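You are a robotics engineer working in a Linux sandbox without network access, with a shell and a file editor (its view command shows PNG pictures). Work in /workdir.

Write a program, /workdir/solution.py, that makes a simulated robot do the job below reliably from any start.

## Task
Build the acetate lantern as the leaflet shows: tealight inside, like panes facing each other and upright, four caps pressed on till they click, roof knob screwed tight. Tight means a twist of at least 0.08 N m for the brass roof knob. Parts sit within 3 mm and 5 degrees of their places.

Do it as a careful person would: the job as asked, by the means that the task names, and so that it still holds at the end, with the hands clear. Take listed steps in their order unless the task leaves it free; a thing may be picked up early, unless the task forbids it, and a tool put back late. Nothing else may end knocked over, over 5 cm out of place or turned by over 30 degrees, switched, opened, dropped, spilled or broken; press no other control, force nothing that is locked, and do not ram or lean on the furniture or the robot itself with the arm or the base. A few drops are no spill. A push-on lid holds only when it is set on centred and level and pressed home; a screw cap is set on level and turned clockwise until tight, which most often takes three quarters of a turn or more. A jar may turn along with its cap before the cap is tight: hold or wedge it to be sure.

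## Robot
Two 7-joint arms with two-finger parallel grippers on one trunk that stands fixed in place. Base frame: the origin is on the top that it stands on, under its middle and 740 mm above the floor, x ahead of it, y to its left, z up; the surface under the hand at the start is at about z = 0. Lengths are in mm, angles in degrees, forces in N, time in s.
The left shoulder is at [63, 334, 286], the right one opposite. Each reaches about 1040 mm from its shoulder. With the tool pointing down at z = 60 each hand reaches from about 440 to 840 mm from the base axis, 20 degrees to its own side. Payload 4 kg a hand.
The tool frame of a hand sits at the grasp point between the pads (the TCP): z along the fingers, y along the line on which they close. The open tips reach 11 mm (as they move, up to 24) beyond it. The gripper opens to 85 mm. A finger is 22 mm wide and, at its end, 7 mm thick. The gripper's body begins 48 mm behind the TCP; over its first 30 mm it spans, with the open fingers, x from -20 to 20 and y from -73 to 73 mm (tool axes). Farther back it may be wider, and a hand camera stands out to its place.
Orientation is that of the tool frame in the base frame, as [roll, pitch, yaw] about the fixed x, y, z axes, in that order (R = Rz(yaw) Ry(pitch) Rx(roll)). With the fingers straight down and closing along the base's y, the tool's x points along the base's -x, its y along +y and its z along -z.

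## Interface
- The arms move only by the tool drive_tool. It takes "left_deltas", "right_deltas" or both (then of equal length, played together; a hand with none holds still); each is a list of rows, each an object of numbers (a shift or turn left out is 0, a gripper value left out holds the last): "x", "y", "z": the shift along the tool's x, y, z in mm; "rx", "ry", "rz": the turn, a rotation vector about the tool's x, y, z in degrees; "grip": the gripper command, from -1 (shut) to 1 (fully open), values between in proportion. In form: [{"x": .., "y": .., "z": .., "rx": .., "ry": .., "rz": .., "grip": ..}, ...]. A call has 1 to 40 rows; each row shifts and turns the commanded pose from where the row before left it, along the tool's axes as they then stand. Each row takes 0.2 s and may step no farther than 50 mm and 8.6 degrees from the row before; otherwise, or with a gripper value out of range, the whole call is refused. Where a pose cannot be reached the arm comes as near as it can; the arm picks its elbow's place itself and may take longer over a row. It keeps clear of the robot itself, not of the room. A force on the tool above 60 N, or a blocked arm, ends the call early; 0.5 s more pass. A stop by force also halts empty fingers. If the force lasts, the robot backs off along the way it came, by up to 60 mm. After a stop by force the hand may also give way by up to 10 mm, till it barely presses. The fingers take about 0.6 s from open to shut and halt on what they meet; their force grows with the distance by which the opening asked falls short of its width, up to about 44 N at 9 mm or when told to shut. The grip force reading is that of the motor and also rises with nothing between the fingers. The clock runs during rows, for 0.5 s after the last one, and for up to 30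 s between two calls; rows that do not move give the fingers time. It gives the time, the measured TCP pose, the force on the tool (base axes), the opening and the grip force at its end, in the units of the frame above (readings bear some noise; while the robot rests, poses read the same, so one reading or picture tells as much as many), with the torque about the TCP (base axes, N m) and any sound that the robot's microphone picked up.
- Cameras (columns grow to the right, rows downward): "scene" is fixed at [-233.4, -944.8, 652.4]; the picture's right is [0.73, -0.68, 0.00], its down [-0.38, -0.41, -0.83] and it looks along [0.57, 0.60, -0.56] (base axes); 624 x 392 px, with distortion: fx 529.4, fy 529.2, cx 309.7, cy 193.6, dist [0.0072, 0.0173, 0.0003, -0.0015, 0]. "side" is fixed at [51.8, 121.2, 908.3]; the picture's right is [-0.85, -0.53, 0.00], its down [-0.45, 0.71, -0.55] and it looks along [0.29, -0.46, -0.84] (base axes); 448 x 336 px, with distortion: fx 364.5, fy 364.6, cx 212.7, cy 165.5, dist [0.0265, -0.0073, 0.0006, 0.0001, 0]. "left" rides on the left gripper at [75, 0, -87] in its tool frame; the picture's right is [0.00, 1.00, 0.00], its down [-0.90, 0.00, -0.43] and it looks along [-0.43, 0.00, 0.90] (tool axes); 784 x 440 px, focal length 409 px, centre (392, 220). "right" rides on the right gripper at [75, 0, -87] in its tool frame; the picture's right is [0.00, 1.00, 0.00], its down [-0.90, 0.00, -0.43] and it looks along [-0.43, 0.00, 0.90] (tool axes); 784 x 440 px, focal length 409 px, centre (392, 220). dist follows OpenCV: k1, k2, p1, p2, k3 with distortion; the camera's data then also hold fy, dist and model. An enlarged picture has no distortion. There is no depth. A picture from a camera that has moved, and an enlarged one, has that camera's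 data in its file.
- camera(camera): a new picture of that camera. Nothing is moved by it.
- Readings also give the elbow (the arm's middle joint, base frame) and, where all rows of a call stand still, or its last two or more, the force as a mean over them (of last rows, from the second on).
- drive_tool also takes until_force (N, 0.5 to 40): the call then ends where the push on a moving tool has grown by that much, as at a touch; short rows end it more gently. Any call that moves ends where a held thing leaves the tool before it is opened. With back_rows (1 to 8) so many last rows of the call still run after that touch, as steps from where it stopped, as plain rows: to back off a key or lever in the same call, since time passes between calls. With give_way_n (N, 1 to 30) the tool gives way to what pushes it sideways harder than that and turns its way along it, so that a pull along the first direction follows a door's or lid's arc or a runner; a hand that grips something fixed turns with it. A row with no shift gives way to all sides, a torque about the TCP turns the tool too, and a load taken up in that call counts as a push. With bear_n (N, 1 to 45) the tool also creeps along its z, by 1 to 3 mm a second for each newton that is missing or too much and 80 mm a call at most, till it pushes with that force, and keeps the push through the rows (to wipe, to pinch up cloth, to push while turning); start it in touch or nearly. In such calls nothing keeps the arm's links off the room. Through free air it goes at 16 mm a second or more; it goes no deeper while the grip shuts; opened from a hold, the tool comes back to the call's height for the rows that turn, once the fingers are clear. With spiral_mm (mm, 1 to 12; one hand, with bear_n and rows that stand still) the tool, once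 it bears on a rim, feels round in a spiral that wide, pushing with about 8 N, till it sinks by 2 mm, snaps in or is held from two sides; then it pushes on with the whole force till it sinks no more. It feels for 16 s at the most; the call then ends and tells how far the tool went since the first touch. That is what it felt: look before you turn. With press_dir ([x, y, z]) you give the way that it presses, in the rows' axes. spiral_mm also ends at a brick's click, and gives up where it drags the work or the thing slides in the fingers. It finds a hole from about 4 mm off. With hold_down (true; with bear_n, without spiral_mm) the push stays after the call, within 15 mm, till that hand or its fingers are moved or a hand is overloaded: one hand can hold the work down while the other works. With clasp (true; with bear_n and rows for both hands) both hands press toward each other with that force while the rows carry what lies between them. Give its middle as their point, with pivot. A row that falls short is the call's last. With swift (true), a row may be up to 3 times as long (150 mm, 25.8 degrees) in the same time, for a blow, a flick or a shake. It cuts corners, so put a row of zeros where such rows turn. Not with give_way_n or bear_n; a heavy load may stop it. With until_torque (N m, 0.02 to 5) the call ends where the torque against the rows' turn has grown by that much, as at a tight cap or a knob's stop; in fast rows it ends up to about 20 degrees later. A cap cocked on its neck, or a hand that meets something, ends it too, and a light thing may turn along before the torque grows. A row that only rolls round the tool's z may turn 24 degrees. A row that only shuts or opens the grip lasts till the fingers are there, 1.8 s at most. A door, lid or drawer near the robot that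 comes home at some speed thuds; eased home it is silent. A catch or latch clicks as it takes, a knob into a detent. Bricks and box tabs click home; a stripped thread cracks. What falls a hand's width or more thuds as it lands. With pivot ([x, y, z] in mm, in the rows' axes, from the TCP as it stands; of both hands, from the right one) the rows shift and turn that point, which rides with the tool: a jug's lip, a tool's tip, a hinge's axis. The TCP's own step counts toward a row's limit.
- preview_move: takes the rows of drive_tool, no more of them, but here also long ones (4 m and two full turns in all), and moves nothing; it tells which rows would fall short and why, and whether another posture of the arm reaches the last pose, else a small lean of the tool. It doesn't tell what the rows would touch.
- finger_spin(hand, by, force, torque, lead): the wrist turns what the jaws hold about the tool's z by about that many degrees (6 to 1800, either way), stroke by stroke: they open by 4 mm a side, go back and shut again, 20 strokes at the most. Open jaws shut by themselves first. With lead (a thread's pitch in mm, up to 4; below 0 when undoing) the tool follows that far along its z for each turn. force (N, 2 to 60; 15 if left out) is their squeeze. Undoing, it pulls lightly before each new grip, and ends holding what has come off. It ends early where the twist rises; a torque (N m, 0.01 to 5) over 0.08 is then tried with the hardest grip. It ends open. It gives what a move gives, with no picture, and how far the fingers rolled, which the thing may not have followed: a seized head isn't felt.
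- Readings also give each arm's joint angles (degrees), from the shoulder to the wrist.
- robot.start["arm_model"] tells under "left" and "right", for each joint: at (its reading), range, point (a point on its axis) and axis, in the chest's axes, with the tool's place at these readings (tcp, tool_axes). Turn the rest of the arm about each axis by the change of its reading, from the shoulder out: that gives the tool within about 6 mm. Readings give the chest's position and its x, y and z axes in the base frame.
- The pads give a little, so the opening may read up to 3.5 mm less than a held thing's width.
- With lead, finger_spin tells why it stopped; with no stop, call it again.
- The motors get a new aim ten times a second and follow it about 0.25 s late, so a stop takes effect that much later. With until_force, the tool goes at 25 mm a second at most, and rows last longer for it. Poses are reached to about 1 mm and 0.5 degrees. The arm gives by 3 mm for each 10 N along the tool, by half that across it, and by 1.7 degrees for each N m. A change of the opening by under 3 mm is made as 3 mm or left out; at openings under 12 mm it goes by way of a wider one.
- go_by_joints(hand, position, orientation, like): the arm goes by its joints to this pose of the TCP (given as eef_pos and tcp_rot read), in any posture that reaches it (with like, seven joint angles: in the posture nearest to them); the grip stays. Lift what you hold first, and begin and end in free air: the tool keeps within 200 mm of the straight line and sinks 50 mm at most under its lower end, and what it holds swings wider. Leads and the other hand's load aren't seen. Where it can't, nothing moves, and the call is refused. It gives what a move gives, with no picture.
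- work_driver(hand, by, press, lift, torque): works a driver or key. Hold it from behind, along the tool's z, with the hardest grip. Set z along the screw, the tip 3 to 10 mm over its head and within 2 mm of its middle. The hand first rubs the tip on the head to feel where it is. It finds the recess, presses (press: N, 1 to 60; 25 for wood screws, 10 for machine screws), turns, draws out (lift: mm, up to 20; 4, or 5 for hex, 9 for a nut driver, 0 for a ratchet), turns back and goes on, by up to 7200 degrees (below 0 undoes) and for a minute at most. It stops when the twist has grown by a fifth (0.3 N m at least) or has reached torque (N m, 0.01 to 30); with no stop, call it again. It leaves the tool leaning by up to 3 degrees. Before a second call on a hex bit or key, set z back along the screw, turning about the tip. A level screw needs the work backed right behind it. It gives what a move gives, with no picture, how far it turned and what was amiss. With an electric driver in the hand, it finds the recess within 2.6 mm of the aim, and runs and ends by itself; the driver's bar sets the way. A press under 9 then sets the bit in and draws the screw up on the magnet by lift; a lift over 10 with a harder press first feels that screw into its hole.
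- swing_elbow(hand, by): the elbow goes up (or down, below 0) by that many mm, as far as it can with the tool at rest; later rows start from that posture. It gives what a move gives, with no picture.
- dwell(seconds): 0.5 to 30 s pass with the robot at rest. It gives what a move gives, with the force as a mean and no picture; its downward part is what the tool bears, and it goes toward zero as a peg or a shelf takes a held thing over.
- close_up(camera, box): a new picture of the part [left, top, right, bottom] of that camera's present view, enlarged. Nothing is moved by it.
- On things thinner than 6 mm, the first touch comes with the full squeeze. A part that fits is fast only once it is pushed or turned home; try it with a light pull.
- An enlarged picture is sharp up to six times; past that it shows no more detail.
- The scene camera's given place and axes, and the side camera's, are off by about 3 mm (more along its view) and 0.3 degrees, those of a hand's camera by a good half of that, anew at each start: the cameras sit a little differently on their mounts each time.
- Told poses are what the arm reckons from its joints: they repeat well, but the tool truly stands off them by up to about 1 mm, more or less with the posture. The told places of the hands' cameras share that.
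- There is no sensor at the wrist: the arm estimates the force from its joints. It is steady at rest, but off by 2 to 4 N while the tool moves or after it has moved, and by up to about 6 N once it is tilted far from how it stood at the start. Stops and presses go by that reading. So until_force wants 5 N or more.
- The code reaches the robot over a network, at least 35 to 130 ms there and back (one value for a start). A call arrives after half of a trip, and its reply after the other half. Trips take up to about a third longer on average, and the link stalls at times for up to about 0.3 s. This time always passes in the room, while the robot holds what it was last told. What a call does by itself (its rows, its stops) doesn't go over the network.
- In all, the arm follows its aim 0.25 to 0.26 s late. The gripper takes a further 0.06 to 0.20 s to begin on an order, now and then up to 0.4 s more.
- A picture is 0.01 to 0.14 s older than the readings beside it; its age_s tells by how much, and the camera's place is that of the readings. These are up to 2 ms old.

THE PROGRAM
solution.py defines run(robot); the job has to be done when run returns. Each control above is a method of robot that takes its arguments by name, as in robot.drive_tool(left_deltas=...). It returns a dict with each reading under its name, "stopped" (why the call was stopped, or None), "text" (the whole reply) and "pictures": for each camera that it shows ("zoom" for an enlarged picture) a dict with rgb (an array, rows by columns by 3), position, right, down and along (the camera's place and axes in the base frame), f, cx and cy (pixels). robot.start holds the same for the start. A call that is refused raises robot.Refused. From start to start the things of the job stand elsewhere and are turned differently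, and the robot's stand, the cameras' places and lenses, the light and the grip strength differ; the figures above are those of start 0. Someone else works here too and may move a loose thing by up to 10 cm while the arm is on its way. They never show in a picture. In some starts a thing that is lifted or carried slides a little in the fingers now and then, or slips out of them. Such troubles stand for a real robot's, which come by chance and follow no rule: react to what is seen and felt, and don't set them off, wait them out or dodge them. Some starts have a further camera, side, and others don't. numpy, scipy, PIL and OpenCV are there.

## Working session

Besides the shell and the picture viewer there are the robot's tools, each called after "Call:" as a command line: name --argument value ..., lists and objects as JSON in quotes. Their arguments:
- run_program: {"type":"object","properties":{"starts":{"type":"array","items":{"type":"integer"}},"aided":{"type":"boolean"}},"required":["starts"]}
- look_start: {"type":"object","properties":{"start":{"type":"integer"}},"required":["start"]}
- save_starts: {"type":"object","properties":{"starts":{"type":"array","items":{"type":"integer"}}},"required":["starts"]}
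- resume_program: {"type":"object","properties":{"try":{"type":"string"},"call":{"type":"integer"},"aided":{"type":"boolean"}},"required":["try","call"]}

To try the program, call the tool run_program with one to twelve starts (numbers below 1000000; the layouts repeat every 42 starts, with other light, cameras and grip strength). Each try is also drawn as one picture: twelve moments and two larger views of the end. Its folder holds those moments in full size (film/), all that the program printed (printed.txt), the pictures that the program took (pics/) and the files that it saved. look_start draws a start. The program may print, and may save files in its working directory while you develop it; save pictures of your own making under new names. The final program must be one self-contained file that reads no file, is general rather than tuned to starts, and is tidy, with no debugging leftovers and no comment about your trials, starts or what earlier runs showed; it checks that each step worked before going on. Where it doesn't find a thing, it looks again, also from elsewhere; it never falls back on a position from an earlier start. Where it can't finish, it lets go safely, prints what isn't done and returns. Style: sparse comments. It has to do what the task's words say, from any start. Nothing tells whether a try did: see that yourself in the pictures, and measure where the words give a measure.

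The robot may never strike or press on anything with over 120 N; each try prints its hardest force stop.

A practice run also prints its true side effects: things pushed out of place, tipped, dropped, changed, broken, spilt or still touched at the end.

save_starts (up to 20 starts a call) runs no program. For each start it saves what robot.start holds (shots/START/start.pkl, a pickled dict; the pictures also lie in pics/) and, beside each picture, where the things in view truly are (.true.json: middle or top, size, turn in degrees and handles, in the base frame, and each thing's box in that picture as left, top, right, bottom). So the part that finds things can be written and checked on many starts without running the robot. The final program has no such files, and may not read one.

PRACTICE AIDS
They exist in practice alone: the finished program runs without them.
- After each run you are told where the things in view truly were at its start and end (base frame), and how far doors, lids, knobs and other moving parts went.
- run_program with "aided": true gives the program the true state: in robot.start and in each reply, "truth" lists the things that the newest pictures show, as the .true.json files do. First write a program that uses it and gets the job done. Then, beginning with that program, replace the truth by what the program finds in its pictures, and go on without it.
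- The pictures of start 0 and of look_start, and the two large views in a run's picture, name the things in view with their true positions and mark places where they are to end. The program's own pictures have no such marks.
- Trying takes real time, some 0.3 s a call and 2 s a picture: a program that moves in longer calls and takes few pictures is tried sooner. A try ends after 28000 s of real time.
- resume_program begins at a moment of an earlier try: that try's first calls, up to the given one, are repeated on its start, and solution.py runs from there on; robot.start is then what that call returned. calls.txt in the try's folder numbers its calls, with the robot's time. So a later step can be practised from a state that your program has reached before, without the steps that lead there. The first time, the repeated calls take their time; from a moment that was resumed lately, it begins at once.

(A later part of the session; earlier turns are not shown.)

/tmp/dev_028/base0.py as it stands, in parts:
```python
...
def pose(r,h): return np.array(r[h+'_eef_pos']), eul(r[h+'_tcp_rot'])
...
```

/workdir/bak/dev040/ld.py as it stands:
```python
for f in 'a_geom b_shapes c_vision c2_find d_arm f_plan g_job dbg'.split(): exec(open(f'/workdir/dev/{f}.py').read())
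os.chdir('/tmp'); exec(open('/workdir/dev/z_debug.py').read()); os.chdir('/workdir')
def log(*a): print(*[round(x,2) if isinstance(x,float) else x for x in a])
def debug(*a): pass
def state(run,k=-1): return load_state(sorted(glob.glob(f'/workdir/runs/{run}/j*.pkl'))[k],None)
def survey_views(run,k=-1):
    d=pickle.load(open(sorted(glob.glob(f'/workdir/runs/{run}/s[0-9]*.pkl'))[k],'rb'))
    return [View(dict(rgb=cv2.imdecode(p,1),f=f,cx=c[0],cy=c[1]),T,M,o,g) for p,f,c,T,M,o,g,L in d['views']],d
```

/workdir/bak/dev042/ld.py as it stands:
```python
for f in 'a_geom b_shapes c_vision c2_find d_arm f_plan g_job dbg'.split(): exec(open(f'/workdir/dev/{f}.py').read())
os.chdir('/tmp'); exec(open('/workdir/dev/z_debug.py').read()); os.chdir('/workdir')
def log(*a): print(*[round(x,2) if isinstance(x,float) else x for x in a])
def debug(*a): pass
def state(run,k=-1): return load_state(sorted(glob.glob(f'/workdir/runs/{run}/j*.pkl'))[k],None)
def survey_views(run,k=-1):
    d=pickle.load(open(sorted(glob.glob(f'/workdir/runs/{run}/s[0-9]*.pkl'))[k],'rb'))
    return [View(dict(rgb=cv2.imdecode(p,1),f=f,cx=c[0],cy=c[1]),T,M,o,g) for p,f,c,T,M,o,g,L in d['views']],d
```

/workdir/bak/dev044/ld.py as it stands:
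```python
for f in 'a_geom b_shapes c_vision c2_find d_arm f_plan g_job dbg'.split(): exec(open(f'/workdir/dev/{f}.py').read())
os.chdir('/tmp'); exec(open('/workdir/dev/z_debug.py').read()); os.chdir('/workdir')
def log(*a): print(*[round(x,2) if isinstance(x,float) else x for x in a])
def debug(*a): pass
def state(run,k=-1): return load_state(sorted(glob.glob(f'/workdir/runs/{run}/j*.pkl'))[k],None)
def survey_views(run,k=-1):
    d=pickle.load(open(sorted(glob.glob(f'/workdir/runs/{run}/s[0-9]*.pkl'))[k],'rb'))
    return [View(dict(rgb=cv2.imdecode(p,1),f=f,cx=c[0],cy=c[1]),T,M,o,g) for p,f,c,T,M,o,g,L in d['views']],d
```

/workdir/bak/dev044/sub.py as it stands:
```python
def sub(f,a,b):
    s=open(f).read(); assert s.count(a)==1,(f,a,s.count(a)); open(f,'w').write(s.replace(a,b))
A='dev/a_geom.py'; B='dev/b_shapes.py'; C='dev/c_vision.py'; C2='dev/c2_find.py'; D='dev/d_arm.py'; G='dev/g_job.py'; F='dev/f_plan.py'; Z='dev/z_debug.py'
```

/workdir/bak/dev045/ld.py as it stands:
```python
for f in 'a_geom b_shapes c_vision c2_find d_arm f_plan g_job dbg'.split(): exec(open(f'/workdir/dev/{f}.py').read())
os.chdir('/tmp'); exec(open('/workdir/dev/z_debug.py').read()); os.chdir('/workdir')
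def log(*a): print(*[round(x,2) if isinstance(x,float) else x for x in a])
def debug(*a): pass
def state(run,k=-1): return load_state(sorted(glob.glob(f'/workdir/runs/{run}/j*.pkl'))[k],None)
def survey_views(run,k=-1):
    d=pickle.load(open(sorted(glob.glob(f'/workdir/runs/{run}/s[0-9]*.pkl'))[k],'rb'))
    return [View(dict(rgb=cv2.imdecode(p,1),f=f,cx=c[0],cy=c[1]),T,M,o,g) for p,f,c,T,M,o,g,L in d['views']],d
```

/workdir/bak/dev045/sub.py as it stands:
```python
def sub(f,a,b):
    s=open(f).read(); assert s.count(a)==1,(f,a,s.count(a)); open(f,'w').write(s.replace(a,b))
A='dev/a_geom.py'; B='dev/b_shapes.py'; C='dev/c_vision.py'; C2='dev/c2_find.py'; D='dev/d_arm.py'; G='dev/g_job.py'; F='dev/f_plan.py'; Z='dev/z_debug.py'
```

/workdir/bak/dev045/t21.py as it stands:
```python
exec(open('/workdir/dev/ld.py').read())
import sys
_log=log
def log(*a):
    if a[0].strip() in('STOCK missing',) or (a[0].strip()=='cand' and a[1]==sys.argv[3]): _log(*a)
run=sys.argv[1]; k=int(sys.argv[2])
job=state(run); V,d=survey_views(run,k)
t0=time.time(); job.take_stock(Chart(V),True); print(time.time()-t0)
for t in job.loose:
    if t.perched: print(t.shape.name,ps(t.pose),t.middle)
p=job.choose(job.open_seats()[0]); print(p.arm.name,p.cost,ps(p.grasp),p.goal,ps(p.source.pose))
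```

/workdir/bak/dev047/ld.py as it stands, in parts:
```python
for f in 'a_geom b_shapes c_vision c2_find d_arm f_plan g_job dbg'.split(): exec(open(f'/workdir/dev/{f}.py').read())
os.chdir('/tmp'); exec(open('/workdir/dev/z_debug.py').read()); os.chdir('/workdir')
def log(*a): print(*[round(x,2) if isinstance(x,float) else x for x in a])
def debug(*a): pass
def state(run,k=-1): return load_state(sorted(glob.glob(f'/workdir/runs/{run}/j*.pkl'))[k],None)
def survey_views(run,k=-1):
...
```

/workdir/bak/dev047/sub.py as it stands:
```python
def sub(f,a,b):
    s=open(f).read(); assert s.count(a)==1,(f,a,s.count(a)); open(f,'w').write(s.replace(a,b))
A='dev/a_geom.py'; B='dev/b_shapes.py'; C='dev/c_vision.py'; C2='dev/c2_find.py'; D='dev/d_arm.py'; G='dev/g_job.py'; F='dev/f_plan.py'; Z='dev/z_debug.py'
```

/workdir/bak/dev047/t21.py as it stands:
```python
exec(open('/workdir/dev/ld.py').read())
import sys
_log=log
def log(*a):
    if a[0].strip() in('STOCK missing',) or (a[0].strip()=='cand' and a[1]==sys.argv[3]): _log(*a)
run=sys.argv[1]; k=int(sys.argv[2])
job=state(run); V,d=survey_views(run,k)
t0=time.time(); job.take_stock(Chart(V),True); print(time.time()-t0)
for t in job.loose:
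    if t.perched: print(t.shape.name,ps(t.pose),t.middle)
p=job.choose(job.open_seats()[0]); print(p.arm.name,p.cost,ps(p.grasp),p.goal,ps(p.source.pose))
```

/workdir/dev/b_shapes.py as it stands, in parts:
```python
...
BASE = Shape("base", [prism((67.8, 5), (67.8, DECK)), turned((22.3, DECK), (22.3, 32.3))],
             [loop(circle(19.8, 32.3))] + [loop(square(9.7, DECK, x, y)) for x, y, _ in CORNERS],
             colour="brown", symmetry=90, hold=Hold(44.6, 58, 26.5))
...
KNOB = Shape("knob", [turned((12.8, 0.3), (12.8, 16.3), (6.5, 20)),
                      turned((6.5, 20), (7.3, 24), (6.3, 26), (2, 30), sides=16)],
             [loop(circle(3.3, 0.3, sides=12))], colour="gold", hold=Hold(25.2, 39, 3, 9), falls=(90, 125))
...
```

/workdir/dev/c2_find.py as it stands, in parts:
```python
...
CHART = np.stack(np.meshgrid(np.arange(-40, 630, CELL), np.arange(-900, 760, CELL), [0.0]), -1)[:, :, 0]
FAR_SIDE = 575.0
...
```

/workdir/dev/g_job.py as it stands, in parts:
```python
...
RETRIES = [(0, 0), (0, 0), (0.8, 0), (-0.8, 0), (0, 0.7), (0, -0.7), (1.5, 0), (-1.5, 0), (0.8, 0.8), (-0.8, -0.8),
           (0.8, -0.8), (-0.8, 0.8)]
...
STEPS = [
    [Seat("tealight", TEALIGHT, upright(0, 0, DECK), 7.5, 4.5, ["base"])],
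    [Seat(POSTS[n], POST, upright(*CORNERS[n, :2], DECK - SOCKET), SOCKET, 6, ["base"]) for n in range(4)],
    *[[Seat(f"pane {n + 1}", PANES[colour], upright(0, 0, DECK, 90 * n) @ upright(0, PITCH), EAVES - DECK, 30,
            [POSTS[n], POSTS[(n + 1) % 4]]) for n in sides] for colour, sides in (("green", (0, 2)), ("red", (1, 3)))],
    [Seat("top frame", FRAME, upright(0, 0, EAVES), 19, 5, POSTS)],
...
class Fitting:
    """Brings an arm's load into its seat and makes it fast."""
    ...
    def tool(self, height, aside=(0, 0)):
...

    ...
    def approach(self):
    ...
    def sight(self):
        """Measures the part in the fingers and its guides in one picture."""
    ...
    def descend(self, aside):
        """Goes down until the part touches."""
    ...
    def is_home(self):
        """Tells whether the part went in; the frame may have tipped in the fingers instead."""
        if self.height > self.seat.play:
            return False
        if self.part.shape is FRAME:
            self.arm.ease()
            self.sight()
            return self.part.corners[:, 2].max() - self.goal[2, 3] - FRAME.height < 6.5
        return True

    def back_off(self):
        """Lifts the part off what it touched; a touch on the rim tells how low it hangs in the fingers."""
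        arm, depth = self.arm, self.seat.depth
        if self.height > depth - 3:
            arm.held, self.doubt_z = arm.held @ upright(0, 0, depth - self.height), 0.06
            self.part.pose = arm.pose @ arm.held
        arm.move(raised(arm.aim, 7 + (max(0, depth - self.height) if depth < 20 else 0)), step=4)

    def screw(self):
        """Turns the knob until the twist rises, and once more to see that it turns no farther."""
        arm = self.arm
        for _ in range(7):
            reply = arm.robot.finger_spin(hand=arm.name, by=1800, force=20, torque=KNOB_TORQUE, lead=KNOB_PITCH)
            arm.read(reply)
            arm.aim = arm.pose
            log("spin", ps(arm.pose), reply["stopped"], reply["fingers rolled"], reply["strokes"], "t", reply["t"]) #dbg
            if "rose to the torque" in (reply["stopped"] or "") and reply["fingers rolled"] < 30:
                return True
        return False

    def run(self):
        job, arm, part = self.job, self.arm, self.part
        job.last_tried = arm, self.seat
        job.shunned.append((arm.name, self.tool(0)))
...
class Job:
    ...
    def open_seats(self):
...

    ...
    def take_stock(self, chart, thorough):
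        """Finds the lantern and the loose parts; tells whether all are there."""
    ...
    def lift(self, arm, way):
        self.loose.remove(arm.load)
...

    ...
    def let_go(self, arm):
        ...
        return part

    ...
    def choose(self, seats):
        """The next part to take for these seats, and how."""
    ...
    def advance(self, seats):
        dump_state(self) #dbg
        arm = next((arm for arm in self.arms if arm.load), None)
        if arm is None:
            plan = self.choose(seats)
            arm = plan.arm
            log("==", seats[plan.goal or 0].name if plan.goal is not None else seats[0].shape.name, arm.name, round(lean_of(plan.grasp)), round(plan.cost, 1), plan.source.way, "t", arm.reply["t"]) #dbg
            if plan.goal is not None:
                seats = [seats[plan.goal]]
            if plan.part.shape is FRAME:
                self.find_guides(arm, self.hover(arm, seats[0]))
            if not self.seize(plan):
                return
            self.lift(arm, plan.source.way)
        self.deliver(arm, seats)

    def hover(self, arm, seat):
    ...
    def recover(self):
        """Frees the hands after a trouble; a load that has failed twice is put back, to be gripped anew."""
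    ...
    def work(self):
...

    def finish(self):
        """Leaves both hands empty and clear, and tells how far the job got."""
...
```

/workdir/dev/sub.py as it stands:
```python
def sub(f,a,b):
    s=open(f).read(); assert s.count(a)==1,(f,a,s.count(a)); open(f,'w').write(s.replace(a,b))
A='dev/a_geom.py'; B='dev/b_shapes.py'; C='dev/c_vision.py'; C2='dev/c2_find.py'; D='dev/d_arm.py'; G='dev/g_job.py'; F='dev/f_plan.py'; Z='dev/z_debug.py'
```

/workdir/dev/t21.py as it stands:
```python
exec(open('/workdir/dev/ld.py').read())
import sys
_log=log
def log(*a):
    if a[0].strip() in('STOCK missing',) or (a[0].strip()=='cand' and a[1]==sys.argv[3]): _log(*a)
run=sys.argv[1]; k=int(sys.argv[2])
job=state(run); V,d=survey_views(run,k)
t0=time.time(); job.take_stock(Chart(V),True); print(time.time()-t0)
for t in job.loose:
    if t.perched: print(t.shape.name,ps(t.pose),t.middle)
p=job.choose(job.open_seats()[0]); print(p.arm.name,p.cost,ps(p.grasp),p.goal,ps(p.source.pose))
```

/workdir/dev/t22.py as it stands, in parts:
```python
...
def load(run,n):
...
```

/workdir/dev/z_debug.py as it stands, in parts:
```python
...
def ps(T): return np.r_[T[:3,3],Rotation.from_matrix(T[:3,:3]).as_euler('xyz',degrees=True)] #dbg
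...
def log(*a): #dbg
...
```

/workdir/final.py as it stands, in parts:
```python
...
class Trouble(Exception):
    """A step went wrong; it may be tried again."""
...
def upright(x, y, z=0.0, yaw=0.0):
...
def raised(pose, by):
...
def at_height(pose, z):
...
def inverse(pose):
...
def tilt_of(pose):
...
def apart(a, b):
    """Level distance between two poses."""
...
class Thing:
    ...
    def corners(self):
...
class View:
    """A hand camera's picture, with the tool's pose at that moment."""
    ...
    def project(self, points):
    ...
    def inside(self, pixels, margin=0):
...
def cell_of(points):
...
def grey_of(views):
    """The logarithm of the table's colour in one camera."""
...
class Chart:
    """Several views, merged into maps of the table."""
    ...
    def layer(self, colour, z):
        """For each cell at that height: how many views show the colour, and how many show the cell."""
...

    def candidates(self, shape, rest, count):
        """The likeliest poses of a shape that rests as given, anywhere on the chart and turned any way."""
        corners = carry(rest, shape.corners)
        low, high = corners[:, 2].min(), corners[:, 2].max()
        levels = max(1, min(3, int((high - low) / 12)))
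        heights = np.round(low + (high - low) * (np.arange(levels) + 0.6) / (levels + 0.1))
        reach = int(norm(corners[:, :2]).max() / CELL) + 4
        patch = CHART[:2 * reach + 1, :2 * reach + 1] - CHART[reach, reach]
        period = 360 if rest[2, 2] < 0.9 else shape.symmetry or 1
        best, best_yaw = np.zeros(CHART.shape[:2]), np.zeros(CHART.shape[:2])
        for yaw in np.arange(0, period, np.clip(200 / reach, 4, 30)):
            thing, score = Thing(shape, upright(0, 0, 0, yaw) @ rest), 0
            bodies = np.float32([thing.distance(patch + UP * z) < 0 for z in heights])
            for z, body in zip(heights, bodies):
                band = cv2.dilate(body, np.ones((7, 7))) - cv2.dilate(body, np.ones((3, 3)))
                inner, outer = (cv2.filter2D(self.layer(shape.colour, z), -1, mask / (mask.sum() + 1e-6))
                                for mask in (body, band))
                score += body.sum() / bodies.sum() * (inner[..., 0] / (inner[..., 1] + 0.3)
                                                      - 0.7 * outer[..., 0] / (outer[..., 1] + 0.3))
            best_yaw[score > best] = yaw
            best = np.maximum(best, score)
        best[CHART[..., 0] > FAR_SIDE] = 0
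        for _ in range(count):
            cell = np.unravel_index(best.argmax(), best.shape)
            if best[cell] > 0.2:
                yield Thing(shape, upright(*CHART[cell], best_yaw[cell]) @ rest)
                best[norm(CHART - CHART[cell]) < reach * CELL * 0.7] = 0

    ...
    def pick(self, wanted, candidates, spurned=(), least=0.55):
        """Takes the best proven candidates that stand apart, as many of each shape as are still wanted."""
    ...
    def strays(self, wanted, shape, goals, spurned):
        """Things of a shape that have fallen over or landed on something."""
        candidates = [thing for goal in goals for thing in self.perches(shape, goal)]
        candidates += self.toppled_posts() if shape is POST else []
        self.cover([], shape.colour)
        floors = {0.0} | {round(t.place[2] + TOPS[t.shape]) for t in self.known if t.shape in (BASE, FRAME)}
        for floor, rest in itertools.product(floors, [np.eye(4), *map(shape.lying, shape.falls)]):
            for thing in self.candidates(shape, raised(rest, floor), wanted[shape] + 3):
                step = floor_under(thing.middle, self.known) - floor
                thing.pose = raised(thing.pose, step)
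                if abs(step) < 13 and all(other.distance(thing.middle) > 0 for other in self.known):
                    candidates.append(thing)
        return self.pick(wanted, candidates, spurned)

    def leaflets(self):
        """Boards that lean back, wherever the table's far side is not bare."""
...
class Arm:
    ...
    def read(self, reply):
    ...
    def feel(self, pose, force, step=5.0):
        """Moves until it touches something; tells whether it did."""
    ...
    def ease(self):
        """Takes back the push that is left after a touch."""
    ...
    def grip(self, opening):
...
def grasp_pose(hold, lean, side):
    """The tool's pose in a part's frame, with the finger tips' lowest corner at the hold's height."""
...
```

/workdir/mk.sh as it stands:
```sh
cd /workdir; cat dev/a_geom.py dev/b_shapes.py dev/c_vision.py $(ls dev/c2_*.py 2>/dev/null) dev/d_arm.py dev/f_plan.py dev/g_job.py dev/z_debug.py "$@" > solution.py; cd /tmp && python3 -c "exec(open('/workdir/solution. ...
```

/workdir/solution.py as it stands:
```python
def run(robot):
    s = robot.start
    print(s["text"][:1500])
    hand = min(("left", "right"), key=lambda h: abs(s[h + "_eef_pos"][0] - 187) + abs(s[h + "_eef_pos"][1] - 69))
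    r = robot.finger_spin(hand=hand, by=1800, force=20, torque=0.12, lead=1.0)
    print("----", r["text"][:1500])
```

```bash
cd /workdir; for f in runs/04[2-6]*/log.txt; do grep "^spin" $f | awk '{printf "%s ", $4} END{print ""}'; done | grep . | awk '{print $1-$NF, $2-$NF}' | sort -n | sed -n '1p;$p' ; cat > /tmp/e.py <<'E'
exec(open('dev/sub.py').read())
sub(G,'''        arm = self.arm
        for _ in range(7):
            reply = arm.robot.finger_spin(''','''        arm = self.arm
        lowest = at_height(arm.pose, self.tool(1)[2, 3])
        for _ in range(9):
            reply = arm.robot.finger_spin(''')
sub(G,'''                return True
        return False

    def run(self):
        job, arm, part = self.job, self.arm, self.part
        job.last_tried = arm, self.seat
        job.shunned.append((arm.name, self.tool(0)))
        self.approach()
        arm.clicked = False
        for aside in RETRIES:
            self.sight()
            self.descend(aside)
            if self.is_home():
                break
            self.back_off()
        else:
            raise Trouble(f"the {part.shape.name} does not go in")
''','''                return True
            if self.height > 5:
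                # the fingers may creep up the knob from stroke to stroke
                arm.grip(KNOB.hold.opening)
                arm.feel(lowest, 9)
        return False

    def insert(self):
        self.approach()
        self.arm.clicked = False
        for aside in RETRIES:
            self.sight()
            self.descend(aside)
            if self.is_home():
                return
            self.back_off()
        raise Trouble(f"the {self.part.shape.name} does not go in")

    def run(self, inserted=False):
        job, arm, part = self.job, self.arm, self.part
        job.last_tried = arm, self.seat
        job.shunned.append((arm.name, self.tool(0)))
        if not inserted:
            self.insert()
''')
sub(G,'''                return
            self.lift(arm, plan.source.way)
''','''                return
            goal = self.goal(seats[0])
            if arm.load.shape is KNOB and arm.load.perched and apart(arm.load.pose, goal) < 3 and tilt_of(arm.pose) < 5:
                # it stands on its stud, and lifting it might take the roof along
                self.loose.remove(arm.load)
                return Fitting(self, arm, seats[0], goal).run(inserted=True)
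            self.lift(arm, plan.source.way)
''')
E
python3 /tmp/e.py; sh mk.sh; ls shots | tr '\n' ' '; cat > /tmp/t.py <<'E'

def run(robot):
    import pickle
    now = robot.start
    first = pickle.load(open('/workdir/shots/342/start.pkl', 'rb'))
    robot.start = first
    job = Job(robot)
    for a in job.arms:
        a.read(now); a.aim = a.pose
    job.built['base'] = Thing(BASE, upright(187, 68, -0.5, 76))
    for seats in STEPS[:-1]:
        for seat in seats:
            job.built[seat.name] = Thing(seat.shape, job.goal(seat))
    exec(open('/workdir/step.txt').read(), globals(), locals())
E
cat /tmp/t.py >> solution.py; cat > step.txt <<'E'
arm = job.arms[1]; seat = STEPS[-1][0]
arm.load = Thing(KNOB, job.goal(seat)); arm.held = inverse(grasp_pose(KNOB.hold, 0, 0)); arm.read(now)
f = Fitting(job, arm, seat, job.goal(seat)); log('height', f.height)
log(f.screw(), f.height)
arm.ease(); job.let_go(arm)
for attempt in range(2):
    try:
        job.recover(); job.work(); break
    except Trouble as t: log('TROUBLE', t)
job.finish()
E
```

```text
-2.5 -0.3
4 0.9
0 1 10 11 12 13 14 15 16 17 18 19 2 20 21 22 23 24 25 26 27 28 29 3 30 31 32 33 34 35 36 37 38 39 4 40 41 42 43 5 6 7 8 9 
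```

Call:
save_starts --starts '[342]'

```text
shots/342: start.pkl, pics/000_scene.true.json, pics/000_right.true.json, pics/000_left.true.json, pics/000_side.true.json
```

Call:
resume_program --try "047_start342" --call 616

```text
start 342: the program ran to its end; ended at 1499 s after 89 calls; force stops 0; side effects: none; picture: runs/050_start342/film.png
truly, at the start (base frame, mm): lantern base middle [187.0, 68.0, 17.0], turned 76.0 degrees; lantern post middle [294.0, 233.0, 72.0], turned -102.0 degrees; lantern post middle [339.0, 223.0, 72.0], turned -102.0 degrees; lantern post middle [384.0, 213.0, 72.0], turned -102.0 degrees; lantern post middle [429.0, 203.0, 72.0], turned -102.0 degrees; battery tealight middle [462.0, 312.0, 18.0], turned -85.0 degrees; green lantern pane middle [300.0, -106.0, 55.0], turned -83.0 degrees; green lantern pane middle [205.0, -118.0, 55.0], turned -83.0 degrees; red lantern pane middle [253.0, -112.0, 55.0], turned -83.0 degrees; red lantern pane middle [348.0, -100.0, 55.0], turned -83.0 degrees; lantern top frame middle [410.0, 48.0, 5.0], turned -102.0 degrees; copper lantern roof middle [515.0, 399.0, 31.0], turned -150.0 degrees; gold post cap middle [209.0, -218.0, 9.0], turned 99.0 degrees; gold post cap middle [483.0, -133.0, 9.0], turned 47.0 degrees; gold post cap middle [405.0, -169.0, 9.0], turned -179.0 degrees; gold post cap middle [101.0, -52.0, 9.0], turned 20.0 degrees
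truly, at the end (base frame, mm): lantern base middle [187.0, 68.0, 17.0], turned 76.0 degrees; lantern post middle [245.0, 103.0, 80.0], turned -104.0 degrees; lantern post middle [152.0, 126.0, 80.0], turned -14.0 degrees; lantern post middle [129.0, 33.0, 80.0], turned 166.0 degrees; lantern post middle [222.0, 10.0, 80.0], turned 166.0 degrees; battery tealight middle [188.0, 68.0, 44.0], turned -169.0 degrees; red lantern pane middle [175.0, 22.0, 76.0], turned -15.0 degrees; red lantern pane middle [198.0, 115.0, 76.0], turned 165.0 degrees; lantern top frame middle [187.0, 68.0, 133.0], turned -105.0 degrees; copper lantern roof middle [186.0, 68.0, 162.0], turned -15.0 degrees; gold post cap middle [222.0, 10.0, 147.0], turned 115.0 degrees; gold post cap middle [152.0, 126.0, 147.0], turned 90.0 degrees; gold post cap middle [245.0, 103.0, 147.0], turned -156.0 degrees; gold post cap middle [129.0, 33.0, 147.0], turned 28.0 degrees; brass roof knob middle [186.0, 68.0, 196.0], turned 100.0 degrees; ampersand type middle [285.0, 585.0, 12.0], turned -90.0 degrees
The lantern is built.
```

```bash
cd /workdir; grep -v "cand \|lantern \[" runs/049_start342/log.txt | cut -c1-200; ls runs/047_start346/pics | grep png | tr '\n' ' ' | cut -c1-900
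```

```text
000_left.png 000_right.png 000_scene.png 000_side.png 009_left.png 013_left.png 017_left.png 022_left.png 028_right.png 032_right.png 036_right.png 041_right.png 048_zoom.png 063_left.png 066_left.png 071_left.png 076_left.png 082_right.png 085_right.png 088_right.png 092_right.png 097_left.png 100_left.png 105_left.png 109_left.png 115_right.png 118_right.png 122_right.png 126_right.png 135_left.png 139_left.png 142_left.png 146_left.png 152_right.png 155_right.png 158_right.png 162_right.png 167_left.png 170_left.png 173_left.png 177_left.png 183_right.png 186_right.png 189_right.png 193_right.png 203_left.png 206_left.png 209_left.png 214_left.png 218_right.png 221_right.png 224_right.png 228_right.png 233_left.png 236_left.png 239_left.png 243_left.png 248_right.png 251_right.png 254_right.png 258_right.png 267_left.png 270_left.png 273_left.png 276_left.png 282_right.png 285_right.pgrep: runs/049_start342/log.txt: No such file or directory
```

```bash
cd /workdir; grep -v "cand \|lantern \[" runs/050_start342/log.txt | cut -c1-200; cat > dev/t32.py <<'E'
exec(open('/workdir/dev/ld.py').read())
import json
_log=log
def log(*a):
    if a[0].strip() in('STOCK missing',) or (a[0].strip()=='cand' and a[1]=='tealight'): _log(*a)
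class R: start=pickle.load(open('/workdir/shots/10/start.pkl','rb'))
job=Job(R); V=[]
for h in ('left','right'):
    vs=[]
    for f in sorted(glob.glob(f'/workdir/runs/047_start346/pics/*_{h}.png')):
        if 60<int(os.path.basename(f)[:3])<130:
            j=json.load(open(f[:-3]+'json')); C=np.eye(4); C[:3,:3]=Rotation.from_matrix(np.array([j['right'],j['down'],j['along']]).T).as_matrix(); C[:3,3]=j['position']
            vs.append(View(dict(rgb=cv2.imread(f)[...,::-1].copy(),f=j['f'],cx=j['cx'],cy=j['cy']),C@inverse(MOUNT),MOUNT,85))
    g=grey_of(vs)
    for v in vs: v.grey=g
    V+=vs
job.take_stock(Chart(V),True)
print([(ps(l.pose)[1],np.ptp(l.shape.corners[:,1])) for l in job.leaflets])
k=[t for t in job.loose if t.shape is TEALIGHT][0]; print(ps(k.pose))
try: p=job.choose(job.open_seats()[0]); print(p.arm.name,p.cost,ps(p.source.pose@p.grasp))
except Trouble as e: print(e)
cv2.imwrite('/tmp/m.png',np.hstack([v.rgb[...,::-1] for v in V if v.inside(v.project(np.array([613,261,18.])),20)][:2]))
E
python3 dev/t32.py
```

```text
height 29.41
spin [185.90 66.50 235.70 -179.10 -0.20 56.20] the jaws are shut, and hold nothing 0.00 0 t 1284.00
spin [186.00 66.10 206.70 -180.00 0.90 -65.70] the twist at the wrist rose to the torque asked for 144.00 3 t 1304.40
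spin [186.00 66.60 206.70 -179.90 0.90 -74.70] the twist at the wrist rose to the torque asked for 2.00 2 t 1316.20
True 0.41
MISS right [-2.27 2.56 -0.70 0.20 -0.10 0.20] [-1.50 9.30 55.40 82.70 -7.90 92.20 10.10]
elbow 55.40 [-1.30 9.30 55.40 82.70 -7.70 92.10 9.90]
STOCK missing [('knob', 1)] []
MISS left [-0.71 1.07 3.00 -0.10 -0.30 0.20] [-9.50 8.60 44.40 82.70 -6.10 91.40 7.60]
STOCK missing [] []
state 1423.70
== knob right 0 3.10 [0.00 0.00 1.00] t 1423.70
MISS right [-0.20 -2.99 1.30 0.20 -0.20 -0.30] [39.10 24.00 -48.20 92.50 18.30 72.10 -14.40]
  2 take knob 0.78 0.88 [-0.15 0.27 -1.19 0.27 0.96 0.00] [1.05 1.05 0.56 0.56 0.54]
grip 25.50 err [-0.30 -0.01 0.32 -0.16 0.06 0.30] [-1.30 0.30 -0.30] t 1479.90
spin [185.90 67.40 206.60 -179.90 0.90 66.70] the twist at the wrist rose to the torque asked for 2.00 2 t 1491.40
MISS right [-0.60 1.26 -2.90 0.00 0.10 0.10] [-16.30 7.70 36.00 81.80 -4.60 91.80 5.80]
END []
   cand tealight [409.74 664.47   0.     0.    -0.     0.  ] [0.54 0.51] 0.54 False
   cand tealight [329.97 557.93  -0.     0.    -0.     0.  ] [0.48 0.45] 0.48 False
   cand tealight [379.23  76.21  -0.    -0.     0.    -0.  ] [0.43 0.46] 0.43 False
   cand tealight [425.73  85.86  -0.    -0.    -0.    -0.  ] [0.37 0.4 ] 0.37 False
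   cand tealight [334.29  46.35  -0.     0.    -0.    -0.  ] [0.36 0.39] 0.36 False
   cand tealight [520.62 723.81  19.    -8.2   90.     0.  ] [0.73 0.53] 0.73 False
   cand tealight [519.57 699.09  19.    -1.75  90.     0.  ] [0.68 0.52] 0.68 False
   cand tealight [520.19 690.4   19.    -0.8   90.     0.  ] [0.63 0.5 ] 0.63 False
   cand tealight [ 407.16  659.79   28.03  180.     40.   -166.31] [0.58 0.5 ] 0.58 False
   cand tealight [ 558.66  162.19   28.03  180.     40.   -127.31] [0.58 0.32] 0.58 False
   cand tealight [549.27 173.84  19.   -25.43  90.     0.  ] [0.56 0.55] 0.56 False
   cand tealight [ 401.32  659.67   28.03  180.     40.   -179.57] [0.55 0.53] 0.55 False
   cand tealight [399.38 665.42  19.    10.23  90.     0.  ] [0.55 0.48] 0.55 False
   cand tealight [409.74 664.47   0.     0.    -0.     0.  ] [0.54 0.51] 0.54 False
   cand tealight [549.4  173.69  19.   -24.91  90.     0.  ] [0.54 0.55] 0.54 False
   cand tealight [ 558.34  167.91   28.03 -180.     40.    -66.69] [0.51 0.49] 0.51 False
   cand tealight [558.16 -78.9   28.03 180.    40.    64.85] [0.49 0.48] 0.49 False
   cand tealight [329.97 557.93  -0.     0.    -0.     0.  ] [0.48 0.45] 0.48 False
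   cand tealight [329.97 557.93  -0.     0.    -0.     0.  ] [0.48 0.45] 0.48 False
   cand tealight [565.69 181.38  -0.    -0.     0.     0.  ] [0.46 0.37] 0.46 False
   cand tealight [327.27  47.99  28.03 180.    40.   158.72] [0.37 0.38] 0.37 False
   cand tealight [334.29  46.35  -0.     0.    -0.    -0.  ] [0.36 0.39] 0.36 False
   cand tealight [334.29  46.35  -0.     0.    -0.    -0.  ] [0.36 0.39] 0.36 False
   cand tealight [422.75  -4.76  -0.     0.     0.     0.  ] [0.34 0.37] 0.34 False
   cand tealight [ -45.09 -482.81   28.03  180.     40.    124.64] [0.33 0.61] 0.33 False
   cand tealight [ -38.14 -492.84   19.    -92.98   90.      0.  ] [0.33 0.42] 0.33 False
   cand tealight [ -41.7  -485.02   28.03 -180.     40.   -134.16] [0.3  0.37] 0.3 False
   cand tealight [ -31.   -479.19   19.    144.66   90.      0.  ] [0.29 0.63] 0.29 False
   cand tealight [ -34.98 -483.19   -0.      0.     -0.      0.  ] [0.28 0.31] 0.28 False
   cand tealight [232.3  -10.47  24.84  -2.8   -5.45  46.6 ] [ 0.26 -0.04] 0.26 False
   cand tealight [231.67  -9.94  24.66  -0.76  -2.43  46.6 ] [ 0.25 -0.05] 0.25 False
STOCK missing [] [('tealight', array([521., 724.,  19.,  -8.,  90.,   0.]))]
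[(np.float64(-693.0), np.float64(414.0)), (np.float64(27.0), np.float64(518.0)), (np.float64(600.0), np.float64(320.0))]
[520.62 723.81  19.    -8.2   90.     0.  ]
the tealight is out of reach
```

View /tmp/m.png

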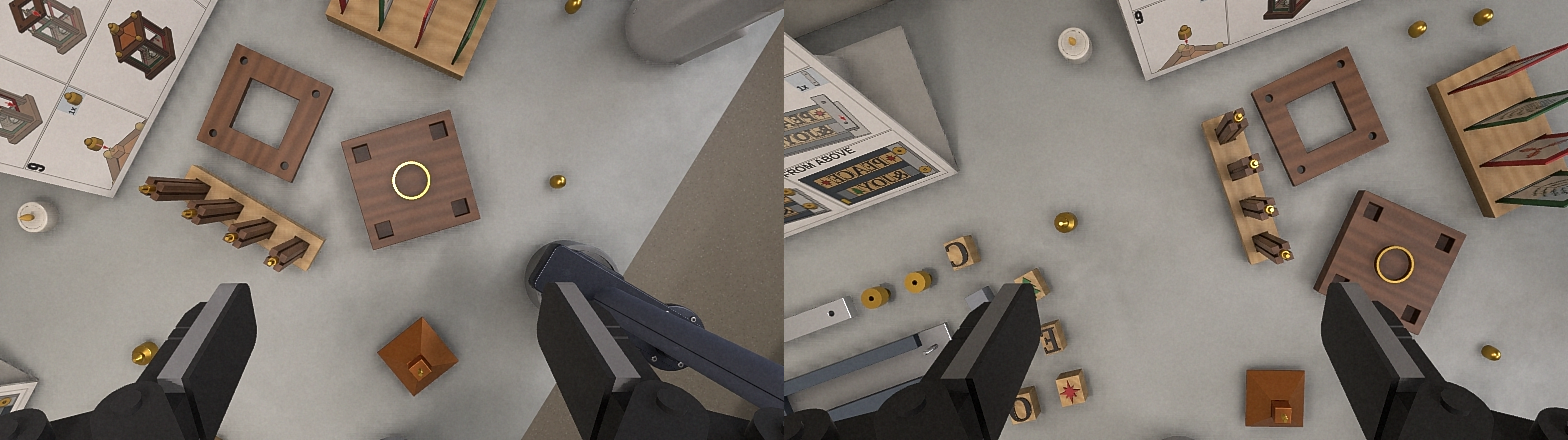

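```bash
cd /workdir; cat > /tmp/e.py <<'E'
exec(open('dev/sub.py').read())
sub(C2,'''    def candidates(self, shape, rest, count):
        """The likeliest poses of a shape that rests as given, anywhere on the chart and turned any way."""
''','''    def candidates(self, shape, rest, count, far=False):
        """The likeliest poses of a shape that rests as given, turned any way; with far, also between the leaflets."""
''')
sub(C2,'''        best[CHART[..., 0] > FAR_SIDE] = 0
''','''        bare = cv2.blur(self.layer("bare", 0), (45, 45))
        best[(CHART[..., 0] > FAR_SIDE) & ~(far & (bare[..., 0] > 0.65 * bare[..., 1] + 0.1))] = 0
''')
sub(C2,"self.candidates(shape, raised(rest, floor), wanted[shape] + 3)","self.candidates(shape, raised(rest, floor), wanted[shape] + 3, far=True)")
E
python3 /tmp/e.py; cat >> dev/t32.py <<'E'
c=Chart(V); b=cv2.blur(c.layer("bare",0),(45,45)); r=b[...,0]/(b[...,1]+1e-6)
print([(y,round(float(r[tuple(cell_of(np.array([610,y,0.])))]),2)) for y in range(-400,700,50)])
E
(python3 dev/t32.py | grep -v "0\.[0-5][0-9]* False" > /tmp/a.txt &  python3 dev/t21.py 046_start336 2 knob 2>&1 | grep -v "0\.[0-5][0-9]* False" > /tmp/b.txt; wait); cat /tmp/a.txt /tmp/b.txt
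```

```text
   cand tealight [612.2  258.59   0.    -0.    -0.     0.  ] [0.77 0.67] 0.77 False
   cand tealight [612.52 258.58  -0.    -0.    -0.     0.  ] [0.77 0.68] 0.77 True
   cand tealight [606.09 265.79  28.03 180.    40.   138.03] [0.72 0.7 ] 0.72 True
   cand tealight [ 605.52  265.25   28.03 -180.     40.    141.07] [0.69 0.71] 0.69 True
   cand tealight [519.57 699.09  19.    -1.75  90.     0.  ] [0.68 0.52] 0.68 False
   cand tealight [621.78 263.02  19.   174.92  90.     0.  ] [0.67 0.64] 0.67 True
   cand tealight [600.41 257.97  19.   -24.07  90.     0.  ] [0.66 0.58] 0.66 True
   cand tealight [520.19 690.4   19.    -0.8   90.     0.  ] [0.63 0.5 ] 0.63 False
STOCK missing [] []
[(np.float64(-693.0), np.float64(414.0)), (np.float64(-13.0), np.float64(438.0)), (np.float64(600.0), np.float64(320.0))]
[612.2  258.59   0.    -0.    -0.     0.  ]
left 6.405603707636252 [612.47 260.08  34.18 180.    15.    80.  ]
[(-400, 1.0), (-350, 1.0), (-300, 1.0), (-250, 0.9), (-200, 0.69), (-150, 0.39), (-100, 0.43), (-50, 0.63), (0, 0.51), (50, 0.6), (100, 0.78), (150, 0.73), (200, 0.74), (250, 0.79), (300, 0.89), (350, 1.0), (400, 0.97), (450, 0.74), (500, 0.46), (550, 0.24), (600, 0.28), (650, 0.38)]
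   cand knob [283.39 205.     0.     0.    -0.    -0.  ] [0.68 0.5 ] 0.68 False
STOCK missing [('knob', 1)] []
46.85751438140869
Traceback (most recent call last):
  File "/workdir/dev/t21.py", line 11, in <module>
    p=job.choose(job.open_seats()[0]); print(p.arm.name,p.cost,ps(p.grasp),p.goal,ps(p.source.pose))
  File "<string>", line 587, in choose
Trouble: no knob is to be seen
```

```bash
cd /workdir; diff bak/dev047/c2_find.py dev/c2_find.py; diff bak/dev047/g_job.py dev/g_job.py; cat dev/t21.py
```

```text
128,129c128,129
<     def candidates(self, shape, rest, count):
<         """The likeliest poses of a shape that rests as given, anywhere on the chart and turned any way."""
---
>     def candidates(self, shape, rest, count, far=False):
>         """The likeliest poses of a shape that rests as given, turned any way; with far, also between the leaflets."""
149c149,150
<         best[CHART[..., 0] > FAR_SIDE] = 0
---
>         bare = cv2.blur(self.layer("bare", 0), (45, 45))
>         best[(CHART[..., 0] > FAR_SIDE) & ~(far & (bare[..., 0] > 0.65 * bare[..., 1] + 0.1))] = 0
243c244
<             for thing in self.candidates(shape, raised(rest, floor), wanted[shape] + 3):
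---
>             for thing in self.candidates(shape, raised(rest, floor), wanted[shape] + 3, far=True):
125c125,126
<         for _ in range(7):
---
>         lowest = at_height(arm.pose, self.tool(1)[2, 3])
>         for _ in range(9):
131a133,136
>             if self.height > 5:
>                 # the fingers may creep up the knob from stroke to stroke
>                 arm.grip(KNOB.hold.opening)
>                 arm.feel(lowest, 9)
134,137c139
<     def run(self):
<         job, arm, part = self.job, self.arm, self.part
<         job.last_tried = arm, self.seat
<         job.shunned.append((arm.name, self.tool(0)))
---
>     def insert(self):
139c141
<         arm.clicked = False
---
>         self.arm.clicked = False
144c146
<                 break
---
>                 return
146,147c148,155
<         else:
<             raise Trouble(f"the {part.shape.name} does not go in")
---
>         raise Trouble(f"the {self.part.shape.name} does not go in")
> 
>     def run(self, inserted=False):
>         job, arm, part = self.job, self.arm, self.part
>         job.last_tried = arm, self.seat
>         job.shunned.append((arm.name, self.tool(0)))
>         if not inserted:
>             self.insert()
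620a629,633
>             goal = self.goal(seats[0])
>             if arm.load.shape is KNOB and arm.load.perched and apart(arm.load.pose, goal) < 3 and tilt_of(arm.pose) < 5:
>                 # it stands on its stud, and lifting it might take the roof along
>                 self.loose.remove(arm.load)
>                 return Fitting(self, arm, seats[0], goal).run(inserted=True)
exec(open('/workdir/dev/ld.py').read())
import sys
_log=log
def log(*a):
    if a[0].strip() in('STOCK missing',) or (a[0].strip()=='cand' and a[1]==sys.argv[3]): _log(*a)
run=sys.argv[1]; k=int(sys.argv[2])
job=state(run); V,d=survey_views(run,k)
t0=time.time(); job.take_stock(Chart(V),True); print(time.time()-t0)
for t in job.loose:
    if t.perched: print(t.shape.name,ps(t.pose),t.middle)
p=job.choose(job.open_seats()[0]); print(p.arm.name,p.cost,ps(p.grasp),p.goal,ps(p.source.pose))
```

```bash
cd /workdir; sed -n 225,275p dev/c2_find.py; grep -n "strays\|spurned" dev/g_job.py
```

```text
            if all(other.distance(post.middle) > 0 for other in self.known):
                finds.append((scores.max(), post))
        log("   toppled", [(round(s, 2), ps(p.pose).round()) for s, p in sorted(finds, key=lambda find: -find[0])[:6]]) #dbg
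        return [post for _, post in sorted(finds, key=lambda find: -find[0])[:6]]

    def perches(self, shape, goal):
        """Ways in which a part may have come to rest on the lantern, short of its goal."""
        things = [Thing(shape, raised(goal, height)) for height in (4, 10)]
        if shape in (FRAME, ROOF):
            things += Chart(self.views).candidates(shape, upright(0, 0, goal[2, 3] + 10), 3)
        return [thing for thing in things if apart(thing.pose, goal) < 60]

    def strays(self, wanted, shape, goals, spurned):
        """Things of a shape that have fallen over or landed on something."""
        candidates = [thing for goal in goals for thing in self.perches(shape, goal)]
        candidates += self.toppled_posts() if shape is POST else []
        self.cover([], shape.colour)
        floors = {0.0} | {round(t.place[2] + TOPS[t.shape]) for t in self.known if t.shape in (BASE, FRAME)}
        for floor, rest in itertools.product(floors, [np.eye(4), *map(shape.lying, shape.falls)]):
            for thing in self.candidates(shape, raised(rest, floor), wanted[shape] + 3, far=True):
                step = floor_under(thing.middle, self.known) - floor
                thing.pose = raised(thing.pose, step)
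                if abs(step) < 13 and all(other.distance(thing.middle) > 0 for other in self.known):
                    candidates.append(thing)
        return self.pick(wanted, candidates, spurned)

    def leaflets(self):
        """Boards that lean back, wherever the table's far side is not bare."""
        far = CHART[0, :, 0] > 530
        counts = self.layer("bare", 0)[:, far]
        unknown = counts[..., 0] < 0.5 * counts[..., 1]
        for thing in self.known:
            unknown &= thing.distance(CHART[:, far] + UP * 8) > 12
        busy = (unknown.sum(1) > 2) | ((counts[..., 1] > 0.5).mean(1) < 0.3)
        busy = cv2.morphologyEx(np.pad(busy, 1).astype(np.uint8), cv2.MORPH_CLOSE, np.ones((15, 1))).ravel()
        ends = CHART[0, 0, 1] + CELL * np.flatnonzero(np.diff(np.r_[0, busy[1:-1], 0])).reshape(-1, 2)
        return [leaflet(*ys) for ys in ends if np.ptp(ys) > 60]

    def racked(self, wanted, rack, spurned):
        """The posts or panes that stand in a rack."""
        self.known.remove(rack)
        shapes, slots, least = RACKS[rack.shape]
        candidates = [Thing(shape, rack.pose @ slot) for shape in shapes for slot in slots]
        found = self.pick(wanted, candidates, spurned, least)
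        self.cover([rack])
        return found

    def clutter(self):
        """The cells at which neither the table nor a known thing shows."""
        counts = self.layer("bare", 0)
        unknown = counts[..., 0] < 0.4 * counts[..., 1] + 0.1
177:        self.spurned, self.shunned = [], []     # finds that were not borne out, and tool poses that failed
282:        self.loose = racks + [part for rack in racks for part in chart.racked(wanted, rack, self.spurned)]
283:        self.loose += chart.search(wanted, [FRAME, ROOF, POST], self.spurned, SURE)
284:        self.loose += chart.search(wanted, [TEALIGHT, CAP, KNOB], self.spurned, SURE)
287:            self.loose += chart.strays(wanted, shape, goals, self.spurned)
363:            self.spurned.append(Thing(shape, before))
```

```bash
cd /workdir; python3 - <<'E'
exec(open('dev/sub.py').read())
sub(C2,'''    def strays(self, wanted, shape, goals, spurned):''','''    def strays(self, wanted, shape, goals, spurned, far=False):''')
sub(C2,'wanted[shape] + 3, far=True):','wanted[shape] + 3, far):')
sub(C2,'''        return self.pick(wanted, candidates, spurned)

    def leaflets''','''        found = self.pick(wanted, candidates, spurned)
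        return found if found or far else self.strays(wanted, shape, goals, spurned, far=True)

    def leaflets''')
E
sed -n 276,296p dev/g_job.py
sh mkfinal.sh; (timeout 100 python3 dev/t21.py 046_start336 1 knob 2>&1 | tail -8) & (ls runs tries 2>/dev/null | tail -3; timeout 100 python3 dev/t21.py 047_start346 1 tealight 2>&1 | tail -8); wait
```

```text
        wanted = collections.Counter(seat.shape for seats in self.open_seats() for seat in seats)
        wanted.subtract(arm.load.shape for arm in self.arms if arm.load)
        chart.cover(self.fixed)
        self.find_base(chart)
        racks = chart.search(collections.Counter([PANE_RACK]), [PANE_RACK])
        racks += chart.search(collections.Counter([POST_RACK]), [POST_RACK])
        self.loose = racks + [part for rack in racks for part in chart.racked(wanted, rack, self.spurned)]
        self.loose += chart.search(wanted, [FRAME, ROOF, POST], self.spurned, SURE)
        self.loose += chart.search(wanted, [TEALIGHT, CAP, KNOB], self.spurned, SURE)
        for shape in list(+wanted) * thorough:
            goals = [self.goal(seat) for seat in self.open_seats()[0] if seat.shape is shape and "base" in self.built]
            self.loose += chart.strays(wanted, shape, goals, self.spurned)
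        chart.cover([])
        self.clutter, self.leaflets = chart.clutter(), chart.leaflets()
        log("STOCK missing", [(s.name, n) for s, n in wanted.items() if n > 0], [(t.shape.name, ps(t.pose).round()) for t in self.loose if t.fallen]) #dbg
        return "base" in self.built and not +wanted

    def find_base(self, chart):
        if not self.built:
            for base in chart.search(collections.Counter([BASE]), [BASE]):
                self.built["base"] = base
1876 final.py
047_start352
048_start342
050_start342
Traceback (most recent call last):
  File "/workdir/dev/t21.py", line 7, in <module>
    job=state(run); V,d=survey_views(run,k)
  File "<string>", line 5, in state
IndexError: list index out of range
   cand knob [405.43 189.36  12.8  -51.49  90.     0.  ] [0.55 0.8 ] 0.4 False
   cand knob [238.39 444.11  20.07 180.    55.    83.56] [0.54 0.43] 0.39 True
   cand knob [ 310.59 -372.41  165.57   -0.05   -6.54   84.61] [0.39 0.09] 0.39 False
   cand knob [ 310.71 -375.82  178.35   -2.57   -3.94   84.71] [0.39 0.09] 0.39 False
   cand knob [411.48 257.13   0.    -0.     0.     0.  ] [0.53 0.61] 0.38 False
STOCK missing [] [('knob', array([ 241.,  416.,   13., -126.,   90.,    0.]))]
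36.024863958358765
left 23.098042295400226 [-13.29   0.    29.88 180.   -45.    -0.  ] None [ 241.22  416.41   12.8  -126.12   90.      0.  ]
```

```bash
cd /workdir; cp final.py solution.py; python3 -m py_compile solution.py && echo ok; grep -n "open(\|pickle\|#dbg\|log(" solution.py | head; diff bak/final047.py solution.py | grep -c '^[<>]'; d=$(ls -d */047_start342 | head -1); for s in $(ls -d $(dirname $d)/047_*); do echo $s $(stat -c %y $s/calls.txt | cut -c12-19) $(ls -tr --time-style=+%T -l $s/pics | sed -n 2p | awk '{print $6}'); done; uptime; nproc
```

```text
ok
508:    level = np.log(np.vstack([view.smooth[::4, ::4].reshape(-1, 3) for view in views]) + 4)
517:    level = np.log(view.smooth + 4) - view.grey
45
runs/047_start342 00:00:00 00:00:00
runs/047_start343 00:00:00 00:00:00
runs/047_start344 00:00:00 00:00:00
runs/047_start345 00:00:00 00:00:00
runs/047_start346 00:00:00 00:00:00
runs/047_start347 00:00:00 00:00:00
runs/047_start348 00:00:00 00:00:00
runs/047_start349 00:00:00 00:00:00
runs/047_start350 00:00:00 00:00:00
runs/047_start351 00:00:00 00:00:00
runs/047_start352 00:00:00 00:00:00
 19:06:33 up 22:23,  0 users,  load average: 0.67, 0.69, 0.42
2
```

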